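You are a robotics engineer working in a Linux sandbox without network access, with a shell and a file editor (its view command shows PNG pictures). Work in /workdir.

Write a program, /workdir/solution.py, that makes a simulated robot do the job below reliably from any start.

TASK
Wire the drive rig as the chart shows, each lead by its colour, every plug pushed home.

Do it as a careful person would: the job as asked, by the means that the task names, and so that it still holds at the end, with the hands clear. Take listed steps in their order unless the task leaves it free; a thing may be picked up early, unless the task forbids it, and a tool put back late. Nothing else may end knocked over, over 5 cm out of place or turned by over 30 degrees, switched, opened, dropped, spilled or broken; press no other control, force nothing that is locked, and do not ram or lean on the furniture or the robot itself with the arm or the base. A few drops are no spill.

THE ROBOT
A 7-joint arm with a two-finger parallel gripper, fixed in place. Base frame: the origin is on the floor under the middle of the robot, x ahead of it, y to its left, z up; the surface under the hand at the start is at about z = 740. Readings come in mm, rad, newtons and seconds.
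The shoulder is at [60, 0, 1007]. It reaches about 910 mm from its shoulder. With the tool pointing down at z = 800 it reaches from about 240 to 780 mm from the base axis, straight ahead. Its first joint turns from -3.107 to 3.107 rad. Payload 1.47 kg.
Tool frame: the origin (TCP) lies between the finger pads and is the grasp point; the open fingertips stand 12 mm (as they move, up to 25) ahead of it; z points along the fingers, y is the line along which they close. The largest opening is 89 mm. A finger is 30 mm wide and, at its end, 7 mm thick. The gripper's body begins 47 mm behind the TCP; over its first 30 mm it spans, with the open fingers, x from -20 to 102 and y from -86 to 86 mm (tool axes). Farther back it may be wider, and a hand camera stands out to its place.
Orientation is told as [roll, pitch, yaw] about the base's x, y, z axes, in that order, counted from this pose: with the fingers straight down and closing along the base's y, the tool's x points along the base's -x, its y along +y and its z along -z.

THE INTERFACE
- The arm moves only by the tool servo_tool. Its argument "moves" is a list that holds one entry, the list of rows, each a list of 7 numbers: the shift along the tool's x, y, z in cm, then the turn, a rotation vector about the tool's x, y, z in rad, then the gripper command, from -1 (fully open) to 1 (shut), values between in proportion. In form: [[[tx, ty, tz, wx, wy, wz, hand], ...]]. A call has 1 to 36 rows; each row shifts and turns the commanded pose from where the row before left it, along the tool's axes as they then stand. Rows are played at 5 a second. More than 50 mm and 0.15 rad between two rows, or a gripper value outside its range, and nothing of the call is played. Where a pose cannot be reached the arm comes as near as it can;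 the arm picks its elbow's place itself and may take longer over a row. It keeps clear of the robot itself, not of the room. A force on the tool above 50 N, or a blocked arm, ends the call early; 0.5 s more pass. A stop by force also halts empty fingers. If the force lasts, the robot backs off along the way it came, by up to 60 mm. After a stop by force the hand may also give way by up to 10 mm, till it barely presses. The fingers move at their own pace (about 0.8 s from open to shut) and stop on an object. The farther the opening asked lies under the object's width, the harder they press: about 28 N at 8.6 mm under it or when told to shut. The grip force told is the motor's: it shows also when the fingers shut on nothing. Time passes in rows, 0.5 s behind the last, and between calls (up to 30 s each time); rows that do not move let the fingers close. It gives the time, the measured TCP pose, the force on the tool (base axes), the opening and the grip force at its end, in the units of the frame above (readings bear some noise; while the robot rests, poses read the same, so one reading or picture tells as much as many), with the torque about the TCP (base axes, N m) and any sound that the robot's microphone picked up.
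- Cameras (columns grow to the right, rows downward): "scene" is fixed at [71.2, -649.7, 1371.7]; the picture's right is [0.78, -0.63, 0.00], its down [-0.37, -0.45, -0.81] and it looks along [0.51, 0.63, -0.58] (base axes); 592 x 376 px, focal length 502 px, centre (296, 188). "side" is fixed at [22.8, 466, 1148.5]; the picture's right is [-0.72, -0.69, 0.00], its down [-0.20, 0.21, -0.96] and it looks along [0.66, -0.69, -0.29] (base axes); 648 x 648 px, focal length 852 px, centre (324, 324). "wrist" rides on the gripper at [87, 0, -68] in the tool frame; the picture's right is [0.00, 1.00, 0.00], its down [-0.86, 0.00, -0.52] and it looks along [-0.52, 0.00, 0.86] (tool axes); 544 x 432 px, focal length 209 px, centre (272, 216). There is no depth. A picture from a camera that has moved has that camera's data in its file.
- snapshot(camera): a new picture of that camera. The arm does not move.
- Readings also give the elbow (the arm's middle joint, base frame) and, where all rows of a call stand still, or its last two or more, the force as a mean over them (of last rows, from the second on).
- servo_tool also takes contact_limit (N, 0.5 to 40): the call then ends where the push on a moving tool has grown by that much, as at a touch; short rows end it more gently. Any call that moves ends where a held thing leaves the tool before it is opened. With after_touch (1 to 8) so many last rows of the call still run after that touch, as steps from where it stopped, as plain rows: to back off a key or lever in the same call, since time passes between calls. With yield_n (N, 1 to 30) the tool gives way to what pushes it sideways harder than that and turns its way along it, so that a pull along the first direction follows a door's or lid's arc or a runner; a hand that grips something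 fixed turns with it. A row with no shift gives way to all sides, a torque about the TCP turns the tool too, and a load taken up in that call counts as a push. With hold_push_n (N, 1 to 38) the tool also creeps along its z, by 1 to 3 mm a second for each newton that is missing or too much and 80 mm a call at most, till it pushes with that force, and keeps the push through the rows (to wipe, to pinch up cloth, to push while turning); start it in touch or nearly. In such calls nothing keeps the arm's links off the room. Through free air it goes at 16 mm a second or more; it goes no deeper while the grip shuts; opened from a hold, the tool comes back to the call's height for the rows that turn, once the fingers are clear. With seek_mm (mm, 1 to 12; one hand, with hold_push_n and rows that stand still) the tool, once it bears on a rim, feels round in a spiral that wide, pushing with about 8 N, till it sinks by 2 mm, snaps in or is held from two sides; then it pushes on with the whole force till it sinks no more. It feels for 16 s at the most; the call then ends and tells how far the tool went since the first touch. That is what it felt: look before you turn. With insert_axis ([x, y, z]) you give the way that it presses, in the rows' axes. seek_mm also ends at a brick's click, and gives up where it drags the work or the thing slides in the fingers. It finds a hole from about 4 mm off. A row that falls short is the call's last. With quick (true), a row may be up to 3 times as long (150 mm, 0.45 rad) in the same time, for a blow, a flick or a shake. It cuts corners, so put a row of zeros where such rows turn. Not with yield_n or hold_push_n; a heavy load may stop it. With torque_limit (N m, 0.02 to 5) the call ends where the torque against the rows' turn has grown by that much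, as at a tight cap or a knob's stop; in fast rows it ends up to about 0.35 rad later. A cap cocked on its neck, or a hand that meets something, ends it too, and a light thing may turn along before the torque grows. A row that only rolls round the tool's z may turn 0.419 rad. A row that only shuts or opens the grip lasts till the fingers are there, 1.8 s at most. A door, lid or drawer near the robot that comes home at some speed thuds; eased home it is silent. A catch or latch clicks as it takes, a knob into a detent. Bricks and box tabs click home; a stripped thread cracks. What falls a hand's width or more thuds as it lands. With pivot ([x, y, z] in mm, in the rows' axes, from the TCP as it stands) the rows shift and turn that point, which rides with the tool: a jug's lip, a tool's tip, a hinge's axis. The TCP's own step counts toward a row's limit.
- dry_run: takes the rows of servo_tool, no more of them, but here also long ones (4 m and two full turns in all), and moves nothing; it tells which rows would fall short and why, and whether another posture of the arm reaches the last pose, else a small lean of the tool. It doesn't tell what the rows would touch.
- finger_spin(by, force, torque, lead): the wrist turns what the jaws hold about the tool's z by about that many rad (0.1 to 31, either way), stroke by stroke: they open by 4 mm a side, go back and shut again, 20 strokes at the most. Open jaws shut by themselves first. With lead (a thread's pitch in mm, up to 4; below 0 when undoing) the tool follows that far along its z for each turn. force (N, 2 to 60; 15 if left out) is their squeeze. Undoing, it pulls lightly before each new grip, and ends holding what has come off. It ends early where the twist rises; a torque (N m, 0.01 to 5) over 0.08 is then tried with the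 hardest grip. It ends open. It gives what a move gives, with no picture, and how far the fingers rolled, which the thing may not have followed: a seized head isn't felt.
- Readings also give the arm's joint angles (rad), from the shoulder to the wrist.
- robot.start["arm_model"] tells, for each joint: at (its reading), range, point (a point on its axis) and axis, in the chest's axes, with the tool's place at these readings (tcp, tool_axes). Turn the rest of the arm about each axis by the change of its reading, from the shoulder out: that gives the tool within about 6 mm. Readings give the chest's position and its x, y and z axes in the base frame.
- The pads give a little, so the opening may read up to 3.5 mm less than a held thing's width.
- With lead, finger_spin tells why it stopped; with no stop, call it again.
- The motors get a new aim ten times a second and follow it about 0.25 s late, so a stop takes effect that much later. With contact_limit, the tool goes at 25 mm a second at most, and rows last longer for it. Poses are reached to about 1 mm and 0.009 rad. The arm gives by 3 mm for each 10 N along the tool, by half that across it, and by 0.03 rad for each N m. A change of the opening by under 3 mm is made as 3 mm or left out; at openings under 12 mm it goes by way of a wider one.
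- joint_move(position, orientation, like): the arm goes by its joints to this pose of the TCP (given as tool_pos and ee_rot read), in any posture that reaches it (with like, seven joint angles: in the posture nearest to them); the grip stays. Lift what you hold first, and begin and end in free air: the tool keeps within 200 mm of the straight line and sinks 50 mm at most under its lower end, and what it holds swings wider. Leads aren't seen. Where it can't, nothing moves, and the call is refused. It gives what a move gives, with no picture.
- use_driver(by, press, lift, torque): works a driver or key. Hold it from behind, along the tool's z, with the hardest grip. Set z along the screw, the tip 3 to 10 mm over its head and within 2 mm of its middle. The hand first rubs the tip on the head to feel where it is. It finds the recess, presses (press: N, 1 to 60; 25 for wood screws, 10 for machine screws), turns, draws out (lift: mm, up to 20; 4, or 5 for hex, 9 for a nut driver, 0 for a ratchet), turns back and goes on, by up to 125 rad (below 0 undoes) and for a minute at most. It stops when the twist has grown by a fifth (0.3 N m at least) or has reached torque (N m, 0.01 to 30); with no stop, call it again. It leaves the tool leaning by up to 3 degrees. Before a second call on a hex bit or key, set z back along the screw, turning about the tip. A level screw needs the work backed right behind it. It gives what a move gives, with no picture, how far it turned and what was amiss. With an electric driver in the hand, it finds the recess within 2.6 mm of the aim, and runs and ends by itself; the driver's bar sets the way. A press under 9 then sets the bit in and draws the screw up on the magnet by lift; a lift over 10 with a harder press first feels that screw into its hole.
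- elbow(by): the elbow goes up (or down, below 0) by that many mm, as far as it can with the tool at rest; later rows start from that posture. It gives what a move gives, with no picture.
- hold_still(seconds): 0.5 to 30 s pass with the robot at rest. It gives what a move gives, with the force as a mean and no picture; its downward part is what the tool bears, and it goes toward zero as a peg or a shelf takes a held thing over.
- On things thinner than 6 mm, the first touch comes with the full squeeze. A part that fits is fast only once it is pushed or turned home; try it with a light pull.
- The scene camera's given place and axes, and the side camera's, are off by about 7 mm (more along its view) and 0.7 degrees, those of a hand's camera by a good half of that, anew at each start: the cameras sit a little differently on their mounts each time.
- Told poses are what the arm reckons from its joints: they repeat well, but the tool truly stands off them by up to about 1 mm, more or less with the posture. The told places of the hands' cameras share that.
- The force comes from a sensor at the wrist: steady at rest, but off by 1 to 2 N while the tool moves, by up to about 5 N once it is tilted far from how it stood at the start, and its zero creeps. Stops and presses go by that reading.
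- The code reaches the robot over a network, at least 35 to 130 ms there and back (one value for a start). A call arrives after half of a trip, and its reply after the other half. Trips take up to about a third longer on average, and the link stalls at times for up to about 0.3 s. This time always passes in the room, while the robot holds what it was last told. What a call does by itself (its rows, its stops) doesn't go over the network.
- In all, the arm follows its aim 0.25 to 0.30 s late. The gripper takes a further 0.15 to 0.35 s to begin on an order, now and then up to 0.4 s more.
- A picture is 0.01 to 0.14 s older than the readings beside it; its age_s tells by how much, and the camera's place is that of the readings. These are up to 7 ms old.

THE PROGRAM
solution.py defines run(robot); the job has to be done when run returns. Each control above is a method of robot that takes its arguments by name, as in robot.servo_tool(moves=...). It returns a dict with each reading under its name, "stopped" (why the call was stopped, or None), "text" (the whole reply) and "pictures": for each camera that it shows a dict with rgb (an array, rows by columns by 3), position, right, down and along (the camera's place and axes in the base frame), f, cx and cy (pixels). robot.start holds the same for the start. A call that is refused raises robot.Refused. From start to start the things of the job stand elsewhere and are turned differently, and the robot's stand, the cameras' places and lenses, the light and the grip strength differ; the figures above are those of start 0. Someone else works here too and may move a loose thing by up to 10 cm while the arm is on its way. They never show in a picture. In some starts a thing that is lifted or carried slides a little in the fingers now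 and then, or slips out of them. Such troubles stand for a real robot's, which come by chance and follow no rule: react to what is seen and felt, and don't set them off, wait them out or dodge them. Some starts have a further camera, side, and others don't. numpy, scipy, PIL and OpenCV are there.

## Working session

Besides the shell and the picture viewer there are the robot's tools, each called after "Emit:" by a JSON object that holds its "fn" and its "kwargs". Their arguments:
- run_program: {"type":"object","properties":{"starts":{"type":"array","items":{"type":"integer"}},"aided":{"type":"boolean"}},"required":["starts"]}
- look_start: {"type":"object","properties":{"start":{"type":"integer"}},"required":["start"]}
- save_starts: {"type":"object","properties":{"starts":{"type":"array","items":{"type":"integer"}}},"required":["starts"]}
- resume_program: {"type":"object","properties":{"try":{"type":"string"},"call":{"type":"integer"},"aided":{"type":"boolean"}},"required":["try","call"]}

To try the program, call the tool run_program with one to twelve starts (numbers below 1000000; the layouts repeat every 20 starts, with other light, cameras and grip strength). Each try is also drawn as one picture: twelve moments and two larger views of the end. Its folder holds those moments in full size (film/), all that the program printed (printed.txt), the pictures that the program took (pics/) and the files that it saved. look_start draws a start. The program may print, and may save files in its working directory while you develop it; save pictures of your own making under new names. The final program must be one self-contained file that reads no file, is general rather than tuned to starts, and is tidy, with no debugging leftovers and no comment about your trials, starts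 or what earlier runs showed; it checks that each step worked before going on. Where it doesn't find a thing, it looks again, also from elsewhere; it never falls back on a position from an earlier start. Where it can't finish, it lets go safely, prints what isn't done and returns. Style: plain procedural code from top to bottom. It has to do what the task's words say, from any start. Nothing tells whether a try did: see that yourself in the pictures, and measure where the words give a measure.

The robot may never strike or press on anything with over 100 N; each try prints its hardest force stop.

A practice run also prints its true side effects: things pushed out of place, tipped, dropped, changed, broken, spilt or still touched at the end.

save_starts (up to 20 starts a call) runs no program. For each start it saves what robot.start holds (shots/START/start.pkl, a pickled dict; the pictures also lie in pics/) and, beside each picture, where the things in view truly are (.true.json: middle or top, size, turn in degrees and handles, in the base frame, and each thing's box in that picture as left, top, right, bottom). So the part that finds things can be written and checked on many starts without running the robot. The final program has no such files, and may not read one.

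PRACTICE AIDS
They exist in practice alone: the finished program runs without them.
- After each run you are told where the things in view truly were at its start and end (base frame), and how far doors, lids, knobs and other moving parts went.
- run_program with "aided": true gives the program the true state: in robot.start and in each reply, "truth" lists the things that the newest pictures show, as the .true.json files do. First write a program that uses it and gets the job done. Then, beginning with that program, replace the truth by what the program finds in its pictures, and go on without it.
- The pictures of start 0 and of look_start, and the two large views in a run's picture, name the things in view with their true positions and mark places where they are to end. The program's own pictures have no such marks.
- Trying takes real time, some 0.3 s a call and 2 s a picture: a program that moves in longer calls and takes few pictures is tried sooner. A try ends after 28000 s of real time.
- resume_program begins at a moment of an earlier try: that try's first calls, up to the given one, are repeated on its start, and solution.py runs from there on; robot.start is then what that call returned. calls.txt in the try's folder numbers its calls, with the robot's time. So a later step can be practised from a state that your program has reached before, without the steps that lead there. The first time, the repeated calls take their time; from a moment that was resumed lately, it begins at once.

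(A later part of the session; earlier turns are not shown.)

View /workdir/runs/002_start0/film.png

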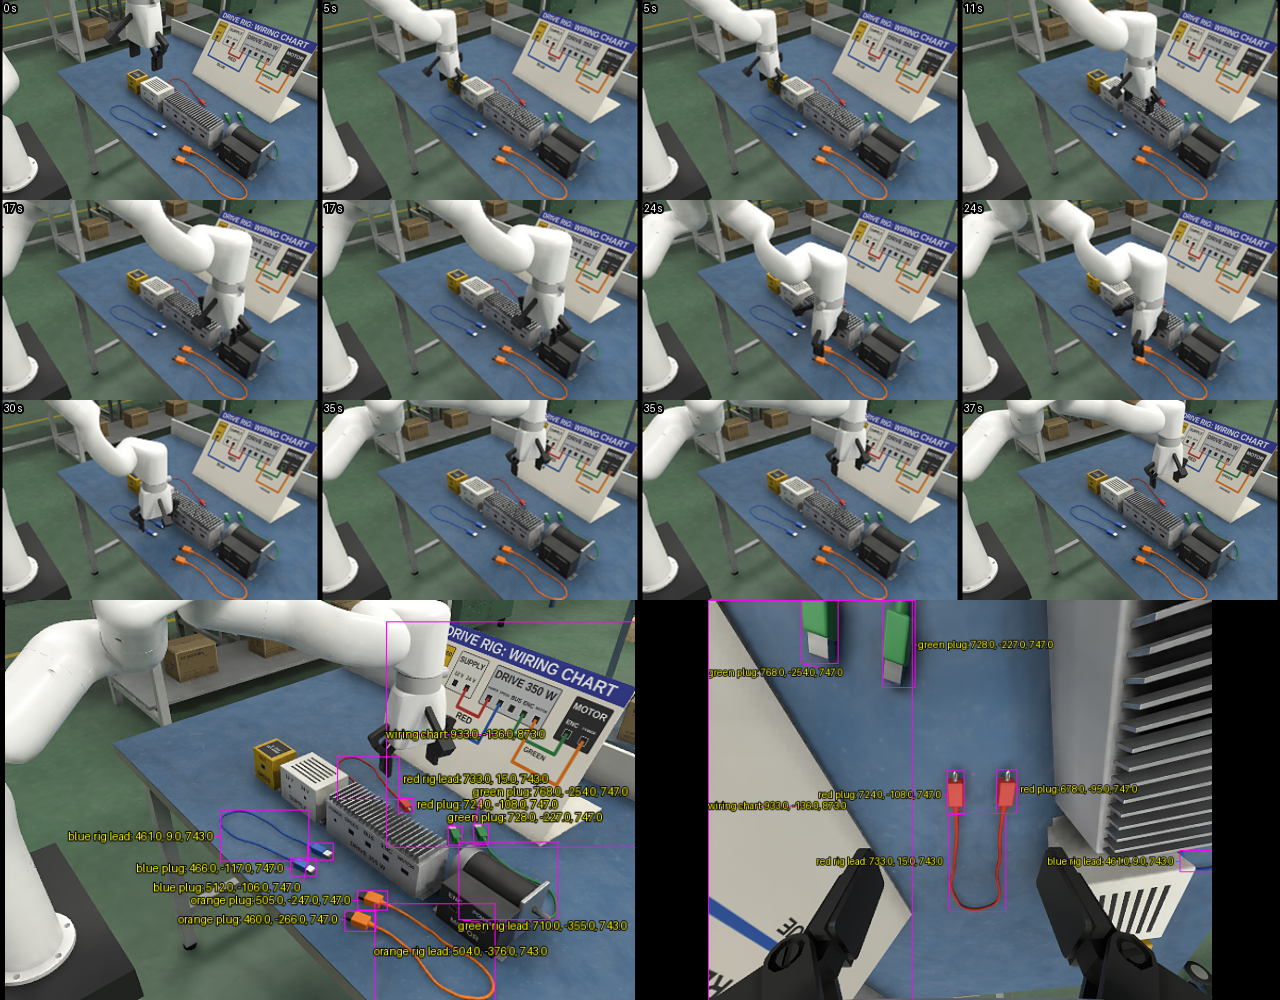

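```bash
cd /workdir; cat > dev/mg.py <<'E'
import sys,cv2,numpy as np,os
def mont(files,out,cols=3,scale=1.0,crop=None,label=True):
    ims=[]
    for f in files:
        im=cv2.imread(f) if isinstance(f,str) else f
        if crop: im=im[crop[1]:crop[3],crop[0]:crop[2]]
        im=cv2.resize(im,None,fx=scale,fy=scale,interpolation=cv2.INTER_CUBIC if scale>1 else cv2.INTER_AREA)
        if label and isinstance(f,str): cv2.putText(im,os.path.basename(f)[:-4],(4,16),0,0.5,(0,255,255),1)
        ims.append(im)
    H=max(i.shape[0] for i in ims);W=max(i.shape[1] for i in ims)
    ims=[cv2.copyMakeBorder(i,0,H-i.shape[0],0,W-i.shape[1],0) for i in ims]
    while len(ims)%cols: ims.append(ims[0]*0)
    cv2.imwrite(out,np.vstack([np.hstack(ims[i:i+cols]) for i in range(0,len(ims),cols)]))
if __name__=='__main__':
    import argparse
    p=argparse.ArgumentParser(); p.add_argument('files',nargs='+'); p.add_argument('-o',default='v/m.png'); p.add_argument('-c',type=int,default=3); p.add_argument('-s',type=float,default=1); p.add_argument('--crop',type=int,nargs=4)
    a=p.parse_args(); mont(a.files,a.o,a.c,a.s,a.crop)
E
python3 dev/mg.py runs/002_start0/pics/0{02,06,09,12,16,19,23,26,29,31,33,36}_wrist.png -c 4 -s 0.92
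```

```text
(no output)
```

View /workdir/v/m.png

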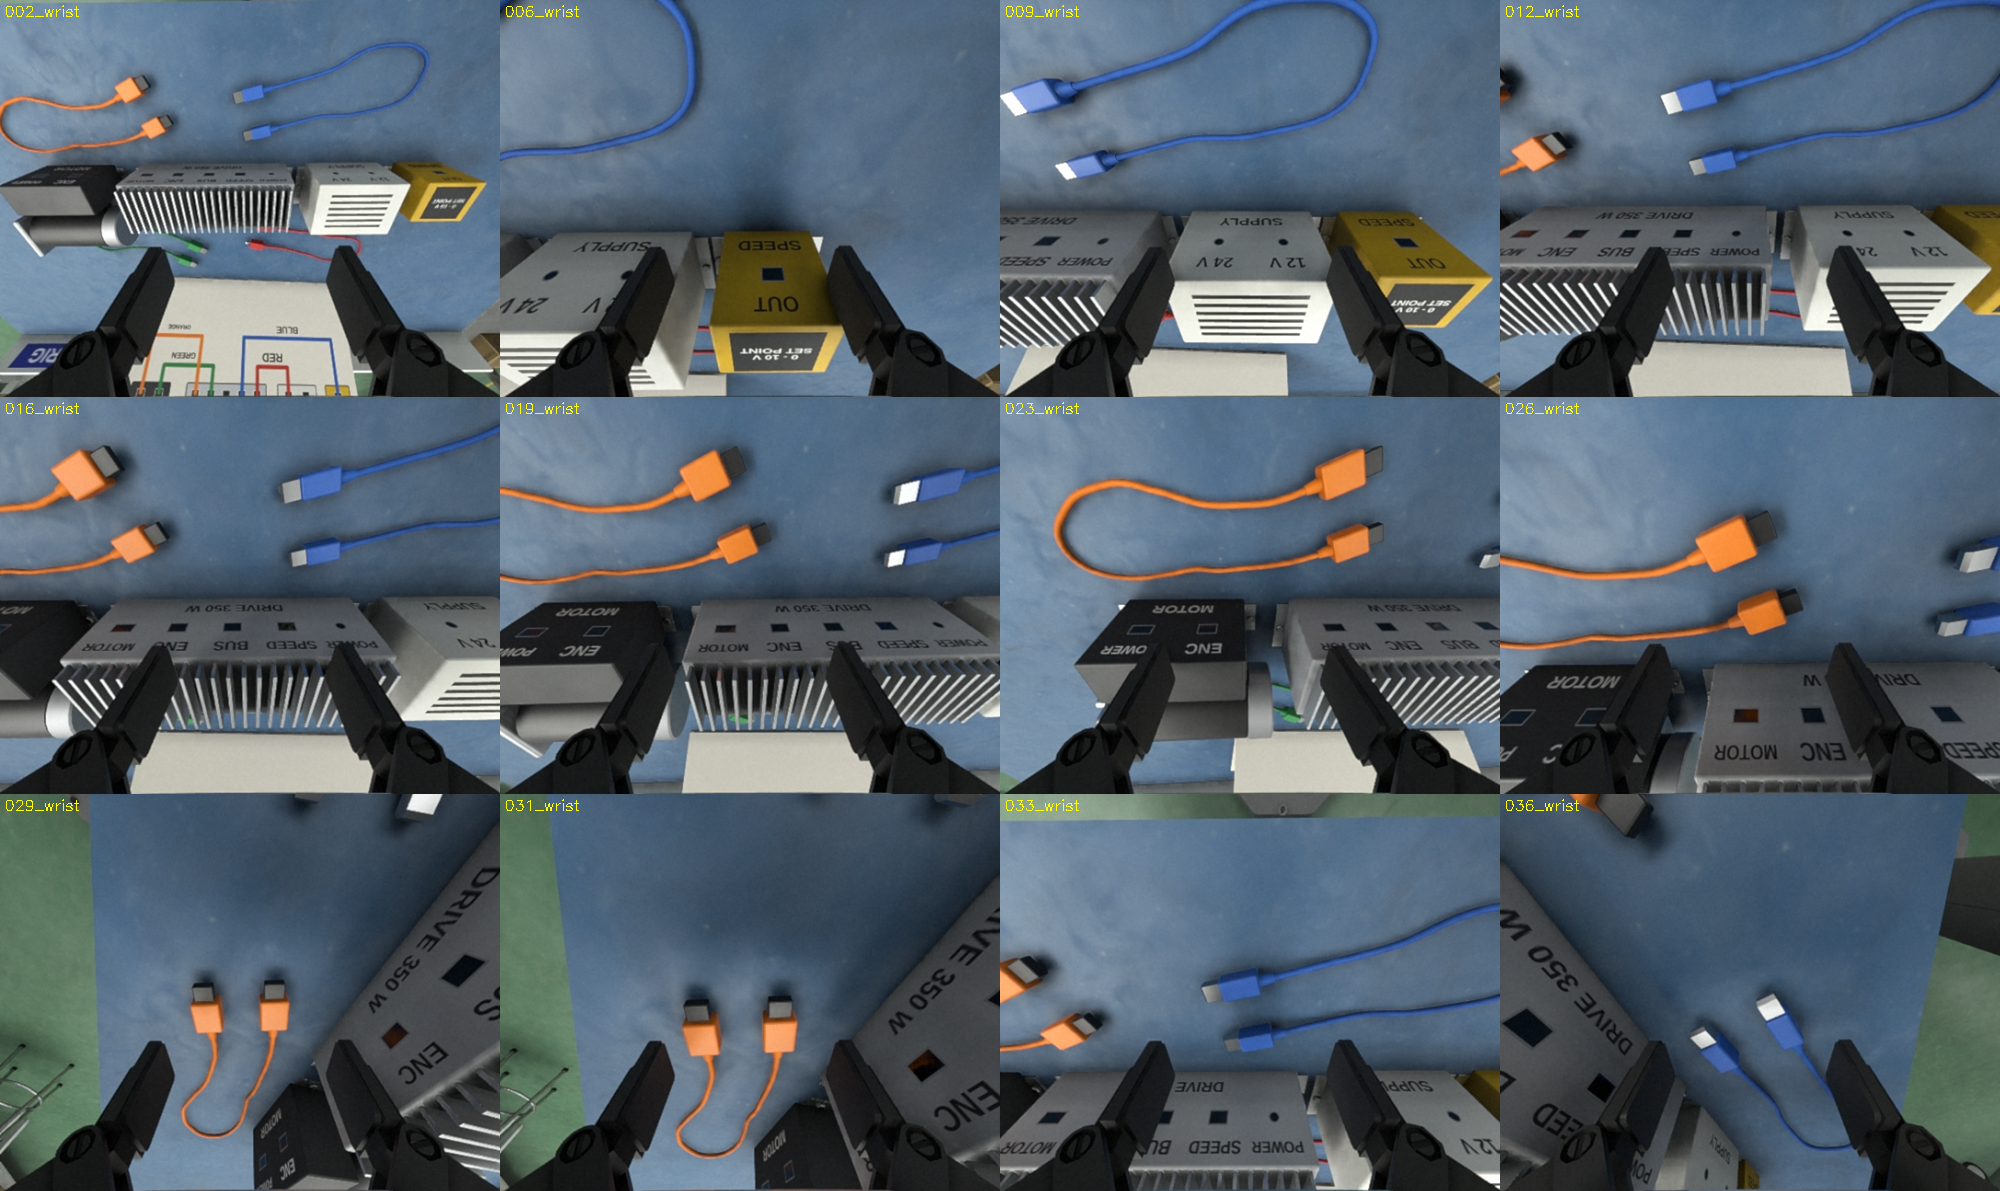

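```bash
cd /workdir; python3 - <<'E'
import sys; sys.path.insert(0,'dev')
from mg import *
P='runs/002_start0/pics/'
def c(n,x,y,w=120,h=90): return cv2.imread(P+n+'_wrist.png')[y-h//2:y+h//2,x-w//2:x+w//2]
mont([c('031',260,250,140,100),c('026',255,160),c('036',290,260,140,100),c('012',215,110),c('041',272,195),c('041',160,45),c('026',295,350),c('023',190,255),c('006',295,300),c('031',460,290),c('009',272,265),c('033',260,350)],'v/m.png',4,3.5)
E
```

```text
(no output)
```

View /workdir/v/m.png

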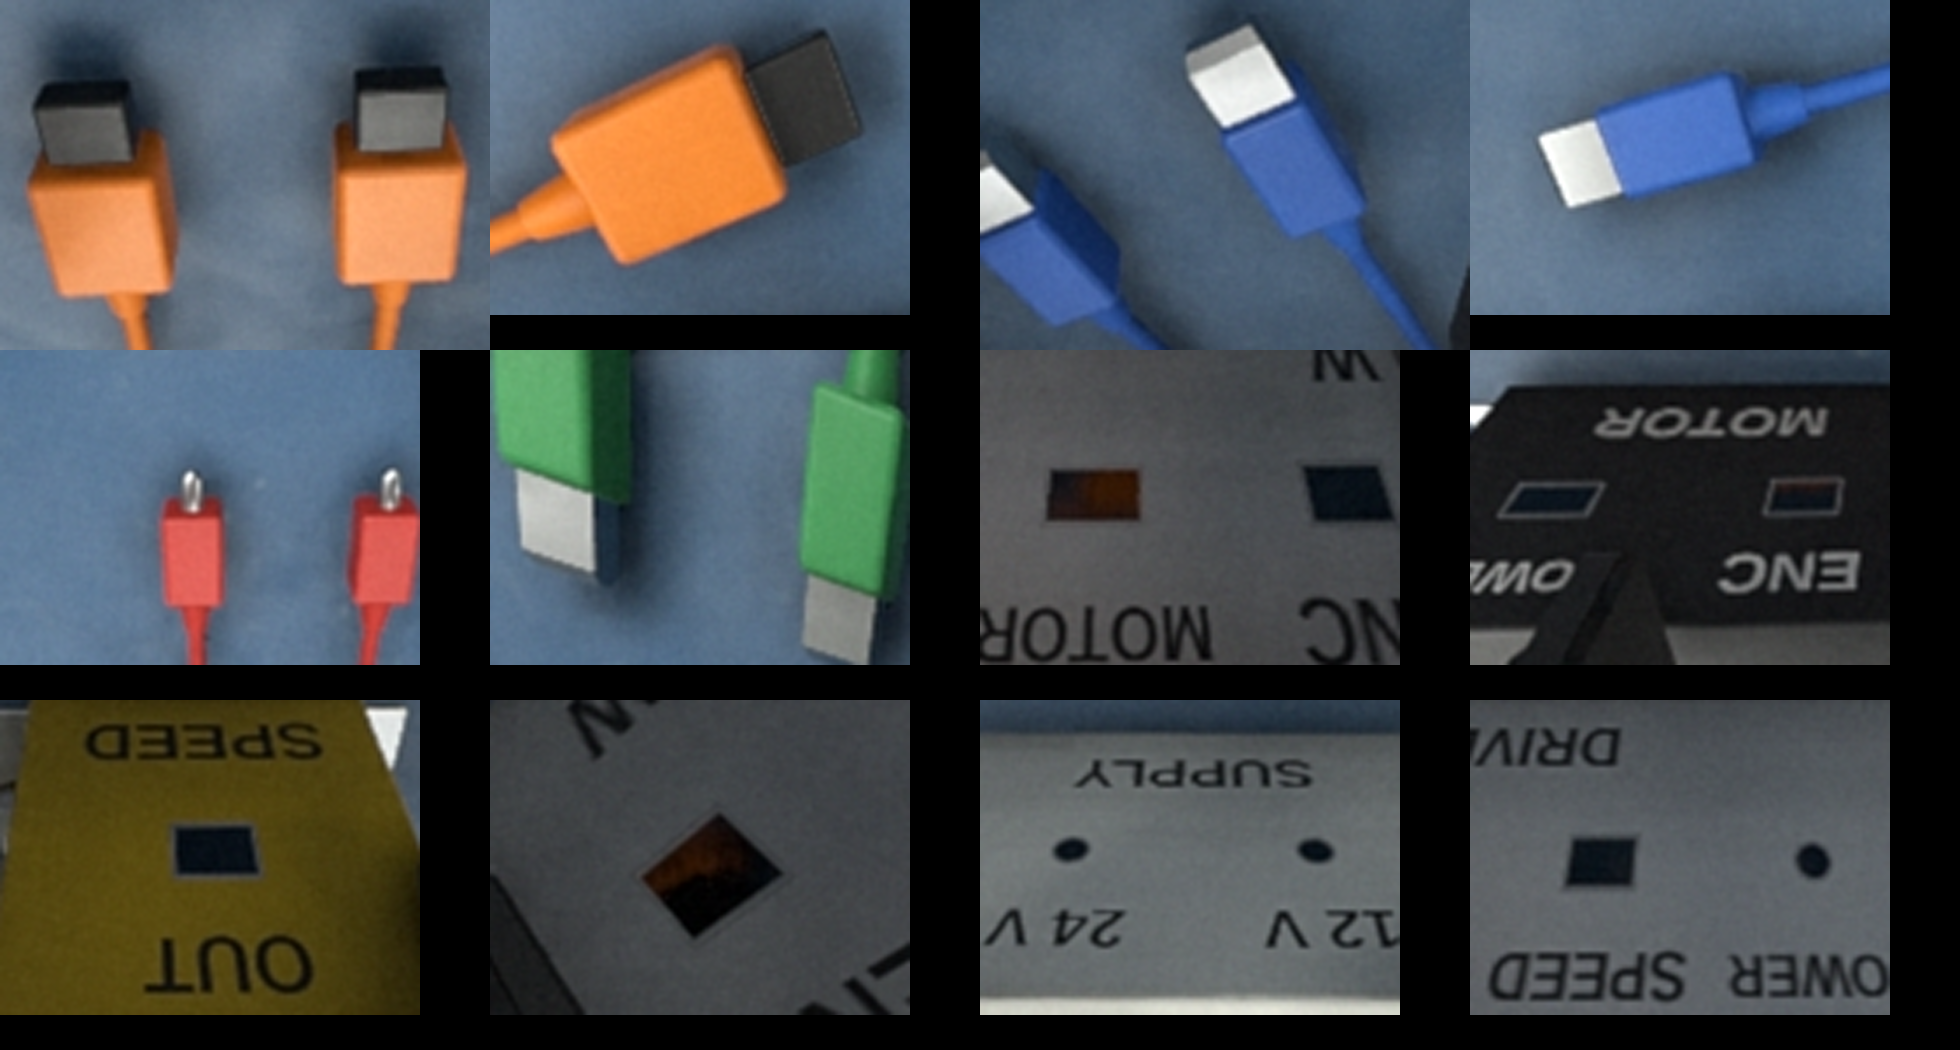

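```bash
cd /workdir; cat > dev/geo.py <<'E'
import numpy as np,pickle,cv2
from scipy.spatial.transform import Rotation as Rot
from scipy.optimize import least_squares
R0=np.diag([-1.,1,-1])
def rot(rpy): return Rot.from_euler('xyz',rpy).as_matrix()@R0
def load(run,cam='wrist'):
    L=pickle.load(open(f'runs/{run}/log.pkl','rb')); out=[]; last=None
    for tag,r in L:
        if 'tool_pos' in r: last=r
        if cam in r.get('pictures',{}):
            p=dict(r['pictures'][cam]); p['tag']=tag; p['tp']=np.array(last['tool_pos']); p['tR']=rot(last['ee_rot']); p['truth']=r.get('truth'); p['w']=last['gripper_width']
            out.append(p)
    return out
def cam(p,c=np.zeros(6)):
    M=np.array([p['right'],p['down'],p['along']]).T
    u,s,vt=np.linalg.svd(M); M=u@vt
    return np.array(p['position'])+M@c[:3], M@Rot.from_rotvec(c[3:6]).as_matrix()
def proj(p,X,c=np.zeros(6)):
    o,M=cam(p,c); q=(np.asarray(X,float)-o)@M
    return q[...,:2]/q[...,2:]*p['f']+[p['cx']-.5,p['cy']-.5]
def ray(p,uv,c=np.zeros(6)):
    o,M=cam(p,c); uv=np.asarray(uv,float)
    d=np.concatenate([(uv-[p['cx']-.5,p['cy']-.5])/p['f'],np.ones(uv.shape[:-1]+(1,))],-1)@M.T
    return o,d/np.linalg.norm(d,axis=-1,keepdims=True)
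def onz(p,uv,z,c=np.zeros(6)):
    o,d=ray(p,uv,c); return o+d*((z-o[2])/d[...,2:])
def warp(p,origin,ex,ey,w,h,c=np.zeros(6),interp=cv2.INTER_CUBIC):
    jj,ii=np.meshgrid(np.arange(w),np.arange(h))
    X=np.array(origin,float)+jj[...,None]*np.array(ex,float)+ii[...,None]*np.array(ey,float)
    uv=proj(p,X,c).astype(np.float32)
    o,M=cam(p,c); uv[((X-o)@M[:,2])<5]=-100
    return cv2.remap(p['rgb'],uv[...,0],uv[...,1],interp)
E
python3 - <<'E'
import sys; sys.path.insert(0,'dev')
from geo import *
P=load('002_start0')
for p in P:
    o,M=cam(p); print(p['tag'],np.round(p['tR'].T@(o-p['tp']),2),np.round(Rot.from_matrix(p['tR'].T@M).as_rotvec(),4),p['age_s'])
print(P[3]['truth'][:2] if isinstance(P[3]['truth'],list) else P[3]['truth'])
# face orthophotos
ims=[]
for k in (2,3,5,6,7):
    ims.append(warp(P[k],[557,170,835],[0,-1/3,0],[0,0,-1/3],1800,300)[:,:,::-1])
cv2.imwrite('v/m.png',np.vstack(ims))
E
```

```text
start [ 8.72e+01 -7.00e-02 -6.83e+01] [-0.4281 -0.4259  1.5274] 0.033
over [ 8.734e+01  4.000e-02 -6.843e+01] [-0.4276 -0.4297  1.5285] 0.028
front120 [ 87.3    0.23 -68.3 ] [-0.4264 -0.4266  1.5272] 0.021
front20 [ 87.07   0.61 -67.96] [-0.4274 -0.4289  1.5291] 0.036
front-80 [ 87.24   0.43 -67.77] [-0.4255 -0.4273  1.5283] 0.037
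front-160 [ 87.3    0.29 -68.02] [-0.426  -0.4275  1.5282] 0.035
front-240 [ 8.704e+01 -8.000e-02 -6.859e+01] [-0.4241 -0.4297  1.5289] 0.043
front-330 [ 86.93   0.5  -68.18] [-0.4217 -0.4316  1.5281] 0.044
orange [ 87.38   0.34 -68.09] [-0.4266 -0.4267  1.5282] 0.046
orange tips [ 87.08  -0.67 -67.98] [-0.4266 -0.4251  1.5298] 0.037
orange tips [ 86.91  -0.53 -67.95] [-0.4295 -0.4248  1.5287] 0.027
blue [ 87.1    0.3  -68.02] [-0.4267 -0.4259  1.5285] 0.044
blue tips [ 86.54   0.97 -68.04] [-0.4234 -0.4282  1.5297] 0.027
red tips [ 87.59   1.31 -67.41] [-0.4269 -0.427   1.5307] 0.02
[{'name': 'blue rig lead', 'centre': [461.0, 9.0, 743.0], 'corners': [[507.0, -84.0, 747.0], [464.0, 88.0, 742.0], [425.0, 82.0, 742.0], [460.0, -95.0, 747.0]], 'top_z': 747.0}, {'name': 'blue plug', 'centre': [466.0, -117.0, 747.0], 'size': [15.0, 14.0, 49.0], 'yaw': -167.0, 'tilt': 90, 'foot_top_z': [740.0, 754.0]}]
```

View /workdir/v/m.png

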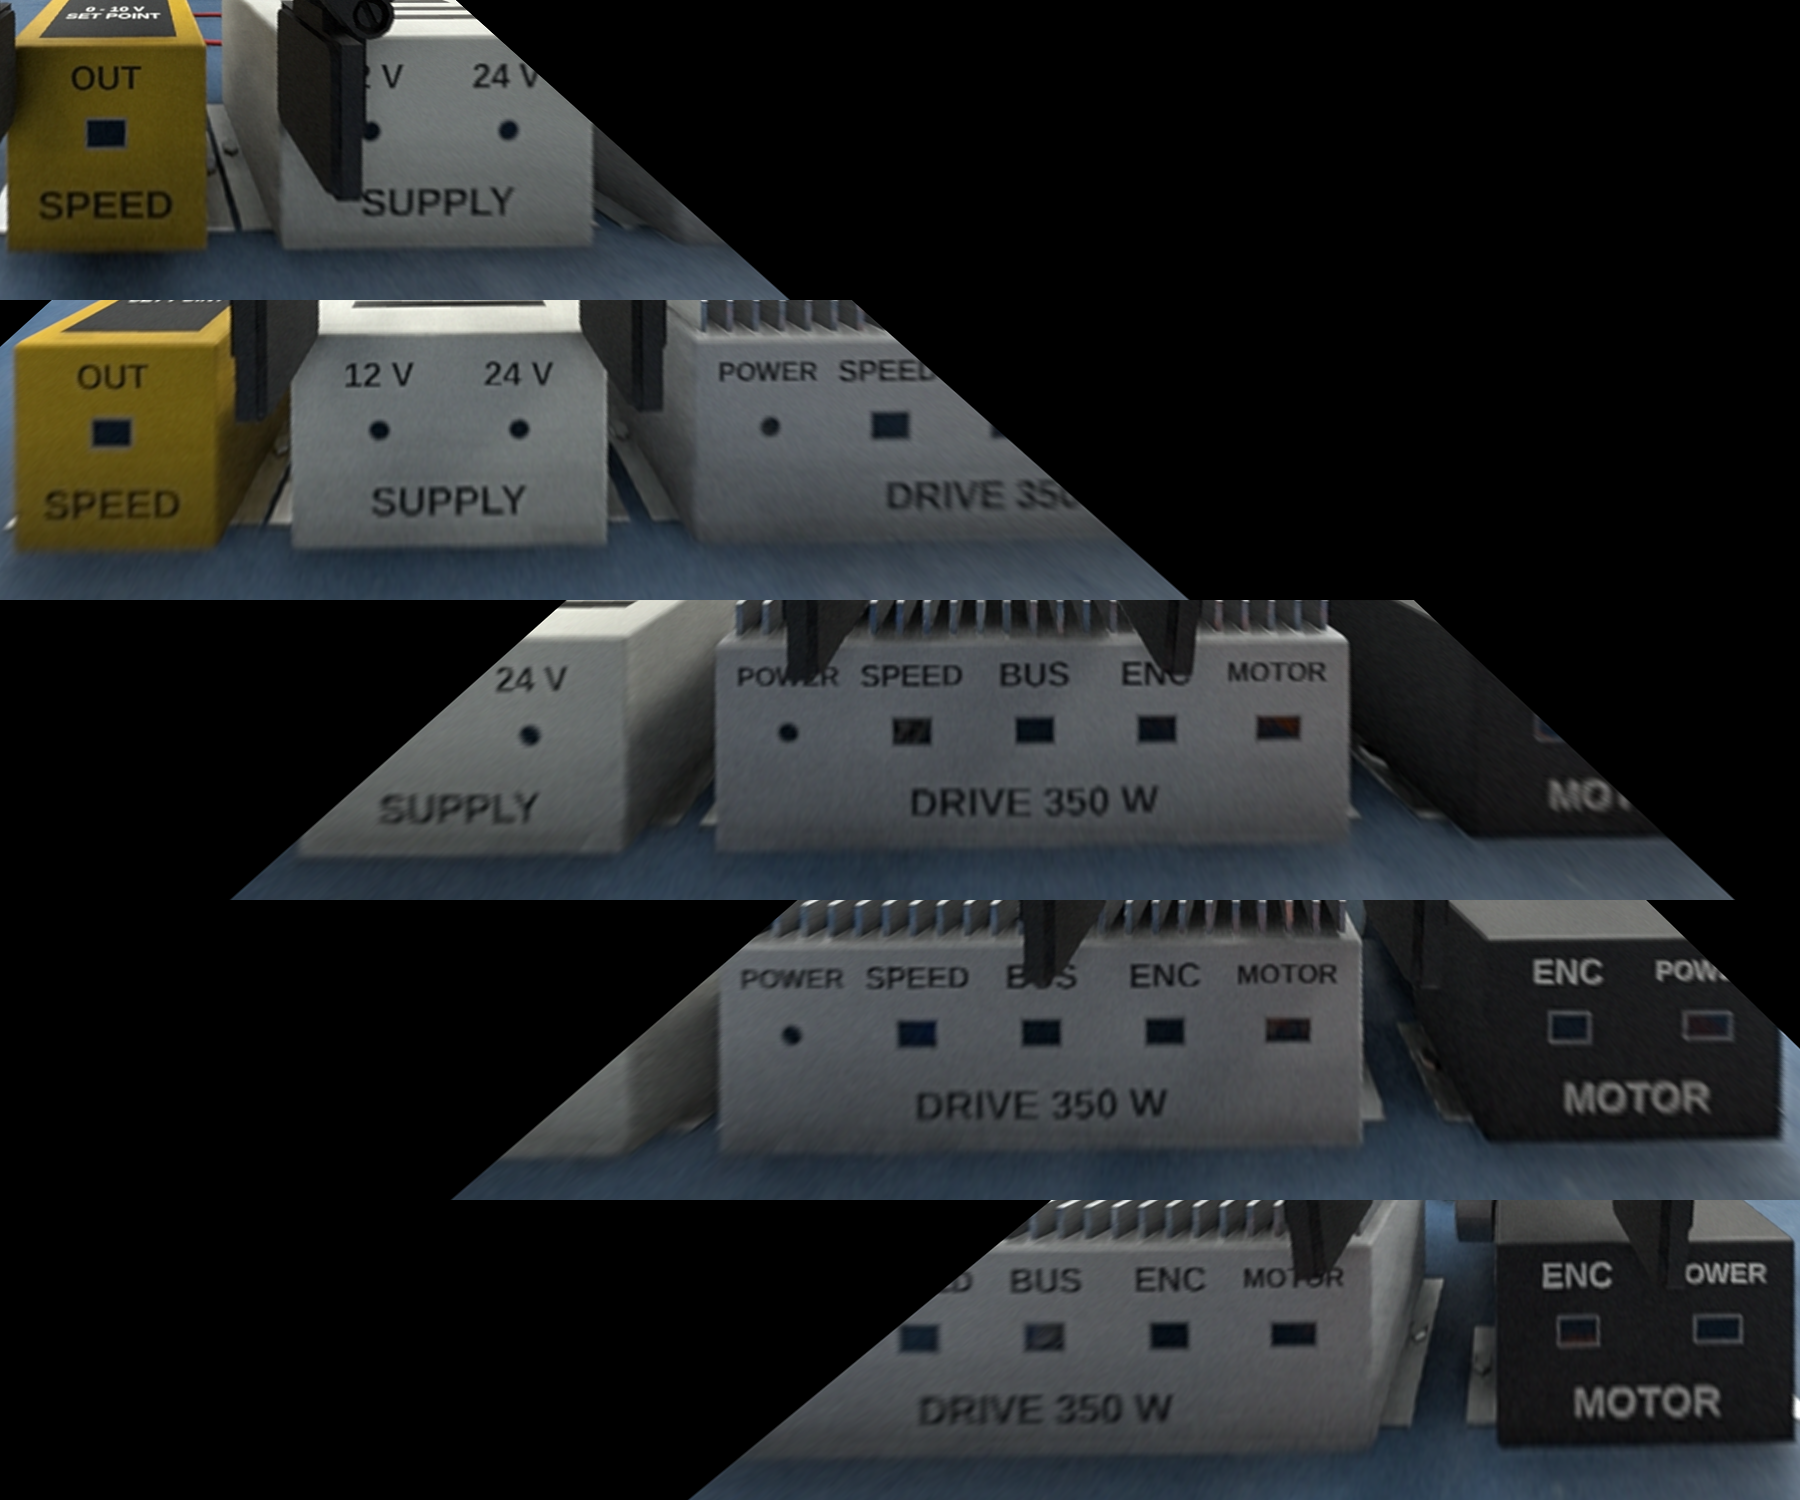

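```bash
cd /workdir; cat > dev/base.py <<'E'
import numpy as np, pickle, time
from scipy.spatial.transform import Rotation as Rot
R0=np.diag([-1.,1,-1])
def rot(rpy): return Rot.from_euler('xyz',rpy).as_matrix()@R0
class A: pass
a=A()
LOG=[]
def take(r,tag='',reset=False):
    if 'tool_pos' in r:
        a.mp=np.array(r['tool_pos'],float); a.mR=rot(r['ee_rot']); a.r=r
        if reset or 'commanded pose is now' in r['text']: a.p,a.R=a.mp.copy(),a.mR.copy()
    LOG.append((tag,r))
    return r
def hand(w): return float(np.clip(1-2*w/89.,-1,1))
def rows_to(p0,R0_,p,R,g,step=45,turn=0.14):
    rv=Rot.from_matrix(R0_.T@R).as_rotvec()
    n=int(max(1,np.ceil(np.linalg.norm(p-p0)/step),np.ceil(np.linalg.norm(rv)/turn)))
    out=[]
    for i in range(n):
        Ri=R0_@Rot.from_rotvec(rv*i/n).as_matrix()
        out.append([*(Ri.T@(p-p0)/n/10),*(rv/n),g])
    return out
def show(tag,r):
    print(tag,'cmd',np.round(a.p,1),'got',r['tool_pos'],r['ee_rot'],'F',r['contact_force'],'w',r['gripper_width'],r['grip_force'],'q',np.round(r['joint angles'],2)[[0,2,4,6]],'t',r['clock'],r['stopped'] or '',[l for l in r['text'].split('\n') if l.split(':')[0] not in r and not l.startswith('stops so')] or '')
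def go(robot,p=None,R=None,g=None,step=45,turn=0.14,still=0,tag='',**kw):
    if R is None: R=a.R
    if p is None: p=a.p
    if g is not None: a.g=g
    rows=rows_to(a.p,a.R,np.array(p,float),R,a.g,step,turn)+[[0,0,0,0,0,0,a.g]]*still
    rows=[[float(x) for x in r] for r in rows]
    a.p,a.R=np.array(p,float),R
    for i in range(0,len(rows),36):
        r=take(robot.servo_tool(moves=[rows[i:i+36]],**kw),tag)
        if r['stopped']: break
    show(tag,r)
    return r
def snap(robot,tag,cam='wrist'):
    r=robot.snapshot(camera=cam); take(r,tag); return r
def save():
    pickle.dump(LOG,open('log.pkl','wb'))
E
cat > dev/e1.py <<'E'
def run(robot):
    take(robot.start,'start',True); a.g=-1
    for p,e in [([520,-120,900],[0,0,0]),([500,-20,860],[0,0,0]),([500,-220,860],[0,0,0]),([500,-120,880],[0,-0.4,0]),([500,-120,880],[0.3,0,0.3]),([500,-120,880],[-0.3,0,0.8]),([500,-120,880],[0,0,1.57]),([520,-120,900],[0,0,2.4]),([520,-120,900],[0,0,3.14]),([520,-120,900],[0,0,4]),([500,-120,880],[0,0,4.7]),([500,-120,880],[0,0,5.5]),([500,-120,880],[0,0,6.28]),([500,-250,880],[0,0,6.28]),([500,100,880],[0,0,6.28])]:
        go(robot,p,rot(e),still=1,tag='cal')
        show('still',take(robot.hold_still(seconds=0.5)))
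        snap(robot,'cal')
    go(robot,[450,200,820],rot([0,0,0]))
    for w in (89,60,40,25,15,0):
        go(robot,g=hand(w),still=2,tag=f'w{w}'); snap(robot,f'w{w}')
    for w in (0,15,30,89):
        go(robot,[450,200,780],g=hand(w),still=3)
        r=go(robot,[450,200,740],step=2,contact_limit=4,tag=f'touch{w}'); 
        if w==0: print(r['text'])
        show('still',take(robot.hold_still(seconds=0.5)))
        go(robot,[450,200,780])
    go(robot,[400,0,850],rot([0,0,-0.8]),g=hand(30),still=3); snap(robot,'side',"side")
    go(robot,[400,0,850],rot([0,0,-0.8-1.57]),g=hand(30),still=3); snap(robot,'side',"side")
    save()
E
cat dev/base.py dev/e1.py > solution.py
```

```text
(no output)
```

Emit:
{"fn": "run_program", "kwargs": {"starts": [0], "aided": true}}

```text
start 0: the program ran to its end; ended at 99 s after 78 calls; force stops 0; side effects: none; picture: runs/003_start0/film.png
truly, at the start (base frame, mm): blue rig lead middle [461.0, 9.0, 743.0]; blue plug middle [466.0, -117.0, 747.0], turned -167.0 degrees; blue plug middle [512.0, -106.0, 747.0], turned -167.0 degrees; red rig lead middle [733.0, 15.0, 743.0]; red plug middle [724.0, -108.0, 747.0], turned 165.0 degrees; green rig lead middle [710.0, -355.0, 743.0]; green plug middle [728.0, -227.0, 747.0], turned -34.0 degrees; green plug middle [768.0, -254.0, 747.0], turned -34.0 degrees; orange rig lead middle [504.0, -376.0, 743.0]; orange plug middle [460.0, -266.0, 747.0], turned 23.0 degrees; orange plug middle [505.0, -247.0, 747.0], turned 23.0 degrees
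truly, at the end (base frame, mm): blue rig lead middle [461.0, 9.0, 743.0]; blue plug middle [466.0, -117.0, 747.0], turned -167.0 degrees; blue plug middle [512.0, -106.0, 747.0], turned -167.0 degrees; red rig lead middle [733.0, 15.0, 743.0]; red plug middle [724.0, -108.0, 747.0], turned 165.0 degrees; green rig lead middle [710.0, -355.0, 743.0]; green plug middle [728.0, -227.0, 747.0], turned -34.0 degrees; green plug middle [768.0, -254.0, 747.0], turned -34.0 degrees; orange rig lead middle [504.0, -376.0, 743.0]; orange plug middle [460.0, -266.0, 747.0], turned 23.0 degrees; orange plug middle [505.0, -247.0, 747.0], turned 23.0 degrees
 10: the force on the tool changed by as much as was asked; the commanded pose now lies on the row's line, as far along as the tool got
still cmd [450. 200. 740.] got [449.6, 199.8, 764.3] [-0.002, 0.002, 0.002] F [0.2, -0.2, -0.3] w 0.0 22.5 q [-0.68  1.14 -0.93 -2.02] t 65.8  
 cmd [450. 200. 780.] got [449.3, 200.2, 804.1] [-0.002, 0.0, 0.001] F [0.3, 0.0, -0.5] w 0.0 23.0 q [-0.79  1.29 -0.81 -2.09] t 66.7  
 cmd [450. 200. 780.] got [449.2, 200.4, 804.0] [-0.002, 0.0, 0.001] F [0.2, 0.2, -0.3] w 14.9 0.0 q [-0.79  1.28 -0.81 -2.09] t 68.7  
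touch15 cmd [450. 200. 740.] got [449.5, 199.9, 765.1] [-0.002, 0.0, 0.001] F [0.3, 0.3, 0.3] w 14.9 0.1 q [-0.68  1.13 -0.92 -2.02] t 73.6 stopped in row 20: the force on the tool changed by as much as was asked; the commanded pose now lies on the row's line, as far along as the tool got 
still cmd [450. 200. 740.] got [449.3, 200.0, 765.1] [-0.002, 0.0, 0.001] F [0.4, 0.1, -0.2] w 14.9 0.0 q [-0.68  1.13 -0.92 -2.02] t 74.7  
 cmd [450. 200. 780.] got [449.1, 199.0, 804.9] [-0.002, -0.002, 0.001] F [0.1, 0.1, -0.3] w 14.9 0.1 q [-0.79  1.28 -0.8  -2.09] t 75.5  
 cmd [450. 200. 780.] got [449.1, 199.2, 804.9] [-0.002, 0.0, 0.001] F [0.2, 0.4, -0.1] w 30.0 0.0 q [-0.79  1.28 -0.8  -2.1 ] t 77.6  
touch30 cmd [450. 200. 740.] got [449.4, 200.0, 765.2] [-0.002, 0.0, 0.001] F [0.0, 0.1, -0.1] w 30.0 0.2 q [-0.67  1.13 -0.91 -2.03] t 82.2  
still cmd [450. 200. 740.] got [449.3, 200.0, 765.3] [-0.002, 0.0, 0.001] F [0.3, 0.3, -0.1] w 30.0 0.1 q [-0.67  1.13 -0.91 -2.03] t 83.3  
 cmd [450. 200. 780.] got [449.1, 199.8, 804.9] [0.0, -0.002, 0.001] F [0.4, 0.1, 0.3] w 30.0 0.0 q [-0.79  1.28 -0.79 -2.1 ] t 84.3  
 cmd [450. 200. 780.] got [449.2, 199.8, 804.8] [-0.002, 0.0, 0.001] F [0.2, 0.0, -0.1] w 88.8 0.1 q [-0.79  1.28 -0.79 -2.1 ] t 86.5  
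touch89 cmd [450. 200. 740.] got [449.3, 199.4, 765.5] [0.0, 0.0, 0.001] F [0.4, 0.1, 0.0] w 88.8 0.1 q [-0.67  1.12 -0.9  -2.04] t 91.2  
still cmd [450. 200. 740.] got [449.3, 199.3, 765.6] [-0.002, 0.0, 0.001] F [0.4, 0.0, 0.0] w 88.8 0.1 q [-0.67  1.12 -0.9  -2.04] t 92.3  
 cmd [450. 200. 780.] got [449.1, 199.5, 804.4] [0.0, -0.002, 0.001] F [0.4, 0.0, -0.2] w 88.8 0.0 q [-0.79  1.28 -0.8  -2.09] t 93.1  
 cmd [400.   0. 850.] got [400.0, 0.2, 875.8] [0.0, -0.002, -0.799] F [0.2, 0.0, -0.4] w 30.0 0.2 q [-2.    2.03 -0.71 -1.78] t 95.6  
 cmd [400.   0. 850.] got [400.0, -0.2, 875.1] [0.0, -0.002, -2.367] F [0.0, 0.3, -0.2] w 30.0 0.0 q [-2.26  2.26 -0.46 -0.42] t 99.3
```

```bash
cd /workdir; ls runs; cat runs/003*/printed.txt | cut -c1-260 | head -70
```

```text
002_start0
003_start0
cal cmd [ 520. -120.  900.] got [520.5, -119.4, 900.3] [0.002, 0.002, 0.0] F [0.2, -0.2, -0.2] w 88.8 0.1 q [-0.72  0.48 -0.06  2.93] t 1.6  
still cmd [ 520. -120.  900.] got [520.5, -119.6, 900.6] [0.0, 0.0, -0.002] F [-0.1, 0.1, -0.4] w 88.8 0.1 q [-0.72  0.48 -0.06  2.93] t 2.8  
cal cmd [500. -20. 860.] got [500.3, -19.6, 860.7] [0.0, 0.0, -0.002] F [0.3, 0.1, 0.0] w 88.8 0.0 q [ 0.45 -0.49  0.04  3.07] t 4.6  
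still cmd [500. -20. 860.] got [500.4, -19.7, 860.8] [0.0, 0.0, -0.002] F [-0.1, 0.0, 0.0] w 88.8 0.0 q [ 0.44 -0.49  0.04  3.07] t 5.7  
cal cmd [ 500. -220.  860.] got [500.3, -220.2, 860.3] [0.0, 0.0, -0.002] F [0.0, 0.2, -0.2] w 88.8 0.1 q [ 0.14 -0.62  0.2   2.53] t 7.7  
still cmd [ 500. -220.  860.] got [500.3, -219.7, 860.4] [0.0, 0.0, -0.002] F [0.2, 0.4, -0.2] w 88.8 0.0 q [ 0.14 -0.62  0.2   2.54] t 8.7  
cal cmd [ 500. -120.  880.] got [499.9, -119.2, 880.9] [0.002, -0.403, 0.002] F [0.2, 0.3, -0.1] w 88.8 0.1 q [ 0.26 -0.55  0.19  2.68] t 10.3  
still cmd [ 500. -120.  880.] got [500.0, -119.6, 880.8] [0.002, -0.402, 0.0] F [0.3, 0.5, -0.4] w 88.8 0.2 q [ 0.26 -0.55  0.19  2.68] t 11.4  
cal cmd [ 500. -120.  880.] got [499.8, -119.6, 880.4] [0.299, -0.002, 0.3] F [0.0, -0.1, -0.3] w 88.8 0.0 q [ 0.27 -0.68  0.42  2.21] t 13.3  
still cmd [ 500. -120.  880.] got [499.8, -119.6, 880.5] [0.299, -0.003, 0.3] F [0.1, -0.4, -0.2] w 88.8 0.0 q [ 0.27 -0.68  0.42  2.21] t 14.4  
cal cmd [ 500. -120.  880.] got [499.8, -119.5, 880.3] [-0.3, 0.0, 0.803] F [0.3, 0.2, -0.2] w 88.8 0.0 q [ 0.41 -0.64 -0.41  2.44] t 16.6  
still cmd [ 500. -120.  880.] got [500.2, -119.8, 880.4] [-0.3, 0.0, 0.801] F [0.3, 0.3, 0.0] w 88.8 0.1 q [ 0.41 -0.64 -0.4   2.44] t 17.7  
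cal cmd [ 500. -120.  880.] got [499.9, -119.4, 880.2] [-0.004, 0.0, 1.573] F [0.2, 0.1, -0.4] w 88.8 0.1 q [ 0.41 -0.68  0.07  1.25] t 19.8  
still cmd [ 500. -120.  880.] got [500.2, -119.6, 880.4] [-0.004, 0.0, 1.571] F [0.5, 0.0, -0.3] w 88.8 0.1 q [ 0.41 -0.68  0.07  1.25] t 20.9  
cal cmd [ 520. -120.  900.] got [520.3, -119.7, 900.4] [-0.003, 0.0, 2.402] F [0.0, 0.2, -0.4] w 88.8 0.1 q [ 0.34 -0.61  0.09  0.42] t 23.1  
still cmd [ 520. -120.  900.] got [520.2, -119.7, 900.3] [-0.003, 0.0, 2.4] F [0.2, 0.0, -0.4] w 88.8 0.0 q [ 0.34 -0.61  0.09  0.42] t 24.1  
cal cmd [ 520. -120.  900.] got [520.1, -119.4, 900.0] [-0.004, 0.0, -3.138] F [0.0, 0.0, -0.3] w 88.8 0.0 q [ 0.28 -0.55  0.08 -0.32] t 26.3  
still cmd [ 520. -120.  900.] got [520.1, -119.4, 899.9] [-0.004, 0.0, -3.14] F [0.3, 0.0, -0.1] w 88.8 0.1 q [ 0.28 -0.55  0.08 -0.31] t 27.4  
cal cmd [ 520. -120.  900.] got [520.3, -119.5, 900.4] [0.0, 0.002, -2.28] F [0.2, 0.0, 0.0] w 88.8 0.0 q [ 0.22 -0.48  0.06 -1.17] t 29.7  
still cmd [ 520. -120.  900.] got [520.3, -119.5, 900.4] [0.0, 0.002, -2.28] F [0.1, -0.1, -0.4] w 88.8 0.1 q [ 0.22 -0.48  0.06 -1.16] t 30.8  
cal cmd [ 500. -120.  880.] got [500.4, -119.9, 880.8] [0.0, 0.002, -1.578] F [0.5, 0.2, 0.0] w 88.8 0.1 q [ 0.17 -0.44  0.04 -1.87] t 33.0  
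still cmd [ 500. -120.  880.] got [500.3, -119.9, 880.7] [-0.002, 0.002, -1.579] F [0.3, -0.1, -0.1] w 88.8 0.1 q [ 0.17 -0.44  0.04 -1.86] t 34.1  
cal cmd [ 500. -120.  880.] got [500.1, -120.0, 880.6] [0.0, 0.002, -0.78] F [0.3, 0.1, -0.2] w 88.8 0.1 q [ 0.13 -0.4   0.04 -2.66] t 36.2  
still cmd [ 500. -120.  880.] got [500.1, -120.0, 880.5] [0.0, 0.002, -0.782] F [0.4, 0.2, -0.1] w 88.8 0.1 q [ 0.13 -0.4   0.04 -2.66] t 37.3  
cal cmd [ 500. -120.  880.] got [499.7, -119.9, 880.4] [0.0, -0.005, -0.004] F [0.3, 0.2, -0.3] w 88.8 0.0 q [-1.66  1.54 -0.76 -2.85] t 41.4  
still cmd [ 500. -120.  880.] got [499.8, -120.0, 880.4] [-0.002, -0.005, -0.005] F [0.3, 0.2, -0.2] w 88.8 0.1 q [-1.66  1.54 -0.76 -2.85] t 42.5  
cal cmd [ 500. -250.  880.] got [500.3, -249.9, 880.7] [0.0, 0.002, 0.002] F [0.4, 0.3, -0.1] w 88.8 0.0 q [-1.7   1.44 -0.88 -3.06] t 44.3  
still cmd [ 500. -250.  880.] got [500.4, -249.9, 880.7] [-0.002, 0.002, 0.002] F [0.2, 0.2, -0.3] w 88.8 0.1 q [-1.7   1.44 -0.88 -3.06] t 45.4  
cal cmd [500. 100. 880.] got [499.5, 100.5, 880.6] [-0.002, 0.002, 0.002] F [0.4, 0.1, -0.4] w 88.8 0.0 q [-1.19  1.54 -0.72 -2.39] t 47.9  
still cmd [500. 100. 880.] got [499.4, 100.1, 880.5] [-0.002, 0.002, 0.002] F [0.2, 0.3, -0.2] w 88.8 0.1 q [-1.19  1.54 -0.72 -2.39] t 49.0  
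 cmd [450. 200. 820.] got [448.7, 199.9, 820.7] [-0.004, 0.003, 0.0] F [0.4, 0.1, 0.1] w 88.8 0.0 q [-0.84  1.36 -0.78 -2.1 ] t 50.4  
w89 cmd [450. 200. 820.] got [449.1, 199.5, 820.5] [-0.002, 0.002, 0.002] F [0.3, 0.2, -0.3] w 88.8 0.1 q [-0.85  1.36 -0.78 -2.1 ] t 51.6  
w60 cmd [450. 200. 820.] got [449.1, 199.5, 820.6] [-0.002, 0.002, 0.002] F [0.4, 0.0, -0.2] w 59.9 0.1 q [-0.85  1.36 -0.78 -2.1 ] t 53.5  
w40 cmd [450. 200. 820.] got [449.1, 199.5, 820.6] [-0.002, 0.002, 0.002] F [0.2, 0.2, -0.2] w 40.0 0.0 q [-0.85  1.36 -0.78 -2.1 ] t 55.3  
w25 cmd [450. 200. 820.] got [449.1, 199.5, 820.6] [-0.002, 0.002, 0.002] F [0.2, 0.2, -0.4] w 24.8 0.1 q [-0.85  1.36 -0.78 -2.1 ] t 57.0  
w15 cmd [450. 200. 820.] got [449.1, 199.5, 820.6] [-0.002, 0.002, 0.002] F [0.0, 0.0, -0.1] w 14.9 0.1 q [-0.85  1.36 -0.78 -2.1 ] t 58.8  
w0 cmd [450. 200. 820.] got [449.1, 199.5, 820.6] [-0.002, 0.002, 0.002] F [0.3, 0.1, -0.4] w 0.0 22.6 q [-0.85  1.36 -0.78 -2.1 ] t 60.5  
 cmd [450. 200. 780.] got [449.8, 199.5, 780.4] [-0.002, 0.002, 0.002] F [-0.1, 0.0, 0.0] w 0.0 22.9 q [-0.73  1.2  -0.88 -2.05] t 62.1  
touch0 cmd [450. 200. 740.] got [449.6, 199.6, 764.3] [-0.002, 0.002, 0.0] F [0.0, -0.5, 0.6] w 0.0 22.5 q [-0.68  1.14 -0.93 -2.02] t 64.7 stopped in row 10: the force on the tool changed by as much as was asked; the commanded pose now lies on the row's line,
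clock: 64.7
tool_pos: [449.6, 199.6, 764.3]
ee_rot: [-0.002, 0.002, 0.0]
contact_force: [0.0, -0.5, 0.6]
torque: [0.01, 0.05, 0.0]
gripper_width: 0.0
grip_force: 22.5
joint angles: [-0.679, 0.663, 1.138, 2.297, -0.929, 0.775, -2.018]
elbow: [244.1, -87.2, 1223.9]
joints allow a turn about the tool's z of: [5.76, -1.222]
chest position: [-0.2, -0.1, 1007.0]
chest axes: [[1.0, 0.0, 0.0], [0.0, 1.0, 0.0], [0.0, 0.0, 1.0]]
stopped in row 10: the force on the tool changed by as much as was asked; the commanded pose now lies on the row's line, as far along as the tool got
still cmd [450. 200. 740.] got [449.6, 199.8, 764.3] [-0.002, 0.002, 0.002] F [0.2, -0.2, -0.3] w 0.0 22.5 q [-0.68  1.14 -0.93 -2.02] t 65.8  
 cmd [450. 200. 780.] got [449.3, 200.2, 804.1] [-0.002, 0.0, 0.001] F [0.3, 0.0, -0.5] w 0.0 23.0 q [-0.79  1.29 -0.81 -2.09] t 66.7  
 cmd [450. 200. 780.] got [449.2, 200.4, 804.0] [-0.002, 0.0, 0.001] F [0.2, 0.2, -0.3] w 14.9 0.0 q [-0.79  1.28 -0.81 -2.09] t 68.7  
touch15 cmd [450. 200. 740.] got [449.5, 199.9, 765.1] [-0.002, 0.0, 0.001] F [0.3, 0.3, 0.3] w 14.9 0.1 q [-0.68  1.13 -0.92 -2.02] t 73.6 stopped in row 20: the force on the tool changed by as much as was asked; the commanded pose now lies on the row's line,
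still cmd [450. 200. 740.] got [449.3, 200.0, 765.1] [-0.002, 0.0, 0.001] F [0.4, 0.1, -0.2] w 14.9 0.0 q [-0.68  1.13 -0.92 -2.02] t 74.7  
 cmd [450. 200. 780.] got [449.1, 199.0, 804.9] [-0.002, -0.002, 0.001] F [0.1, 0.1, -0.3] w 14.9 0.1 q [-0.79  1.28 -0.8  -2.09] t 75.5  
 cmd [450. 200. 780.] got [449.1, 199.2, 804.9] [-0.002, 0.0, 0.001] F [0.2, 0.4, -0.1] w 30.0 0.0 q [-0.79  1.28 -0.8  -2.1 ] t 77.6  
touch30 cmd [450. 200. 740.] got [449.4, 200.0, 765.2] [-0.002, 0.0, 0.001] F [0.0, 0.1, -0.1] w 30.0 0.2 q [-0.67  1.13 -0.91 -2.03] t 82.2  
still cmd [450. 200. 740.] got [449.3, 200.0, 765.3] [-0.002, 0.0, 0.001] F [0.3, 0.3, -0.1] w 30.0 0.1 q [-0.67  1.13 -0.91 -2.03] t 83.3  
 cmd [450. 200. 780.] got [449.1, 199.8, 804.9] [0.0, -0.002, 0.001] F [0.4, 0.1, 0.3] w 30.0 0.0 q [-0.79  1.28 -0.79 -2.1 ] t 84.3  
 cmd [450. 200. 780.] got [449.2, 199.8, 804.8] [-0.002, 0.0, 0.001] F [0.2, 0.0, -0.1] w 88.8 0.1 q [-0.79  1.28 -0.79 -2.1 ] t 86.5  
touch89 cmd [450. 200. 740.] got [449.3, 199.4, 765.5] [0.0, 0.0, 0.001] F [0.4, 0.1, 0.0] w 88.8 0.1 q [-0.67  1.12 -0.9  -2.04] t 91.2  
still cmd [450. 200. 740.] got [449.3, 199.3, 765.6] [-0.002, 0.0, 0.001] F [0.4, 0.0, 0.0] w 88.8 0.1 q [-0.67  1.12 -0.9  -2.04] t 92.3  
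 cmd [450. 200. 780.] got [449.1, 199.5, 804.4] [0.0, -0.002, 0.001] F [0.4, 0.0, -0.2] w 88.8 0.0 q [-0.79  1.28 -0.8  -2.09] t 93.1  
 cmd [400.   0. 850.] got [400.0, 0.2, 875.8] [0.0, -0.002, -0.799] F [0.2, 0.0, -0.4] w 30.0 0.2 q [-2.    2.03 -0.71 -1.78] t 95.6  
 cmd [400.   0. 850.] got [400.0, -0.2, 875.1] [0.0, -0.002, -2.367] F [0.0, 0.3, -0.2] w 30.0 0.0 q [-2.26  2.26 -0.46 -0.42] t 99.3  
```

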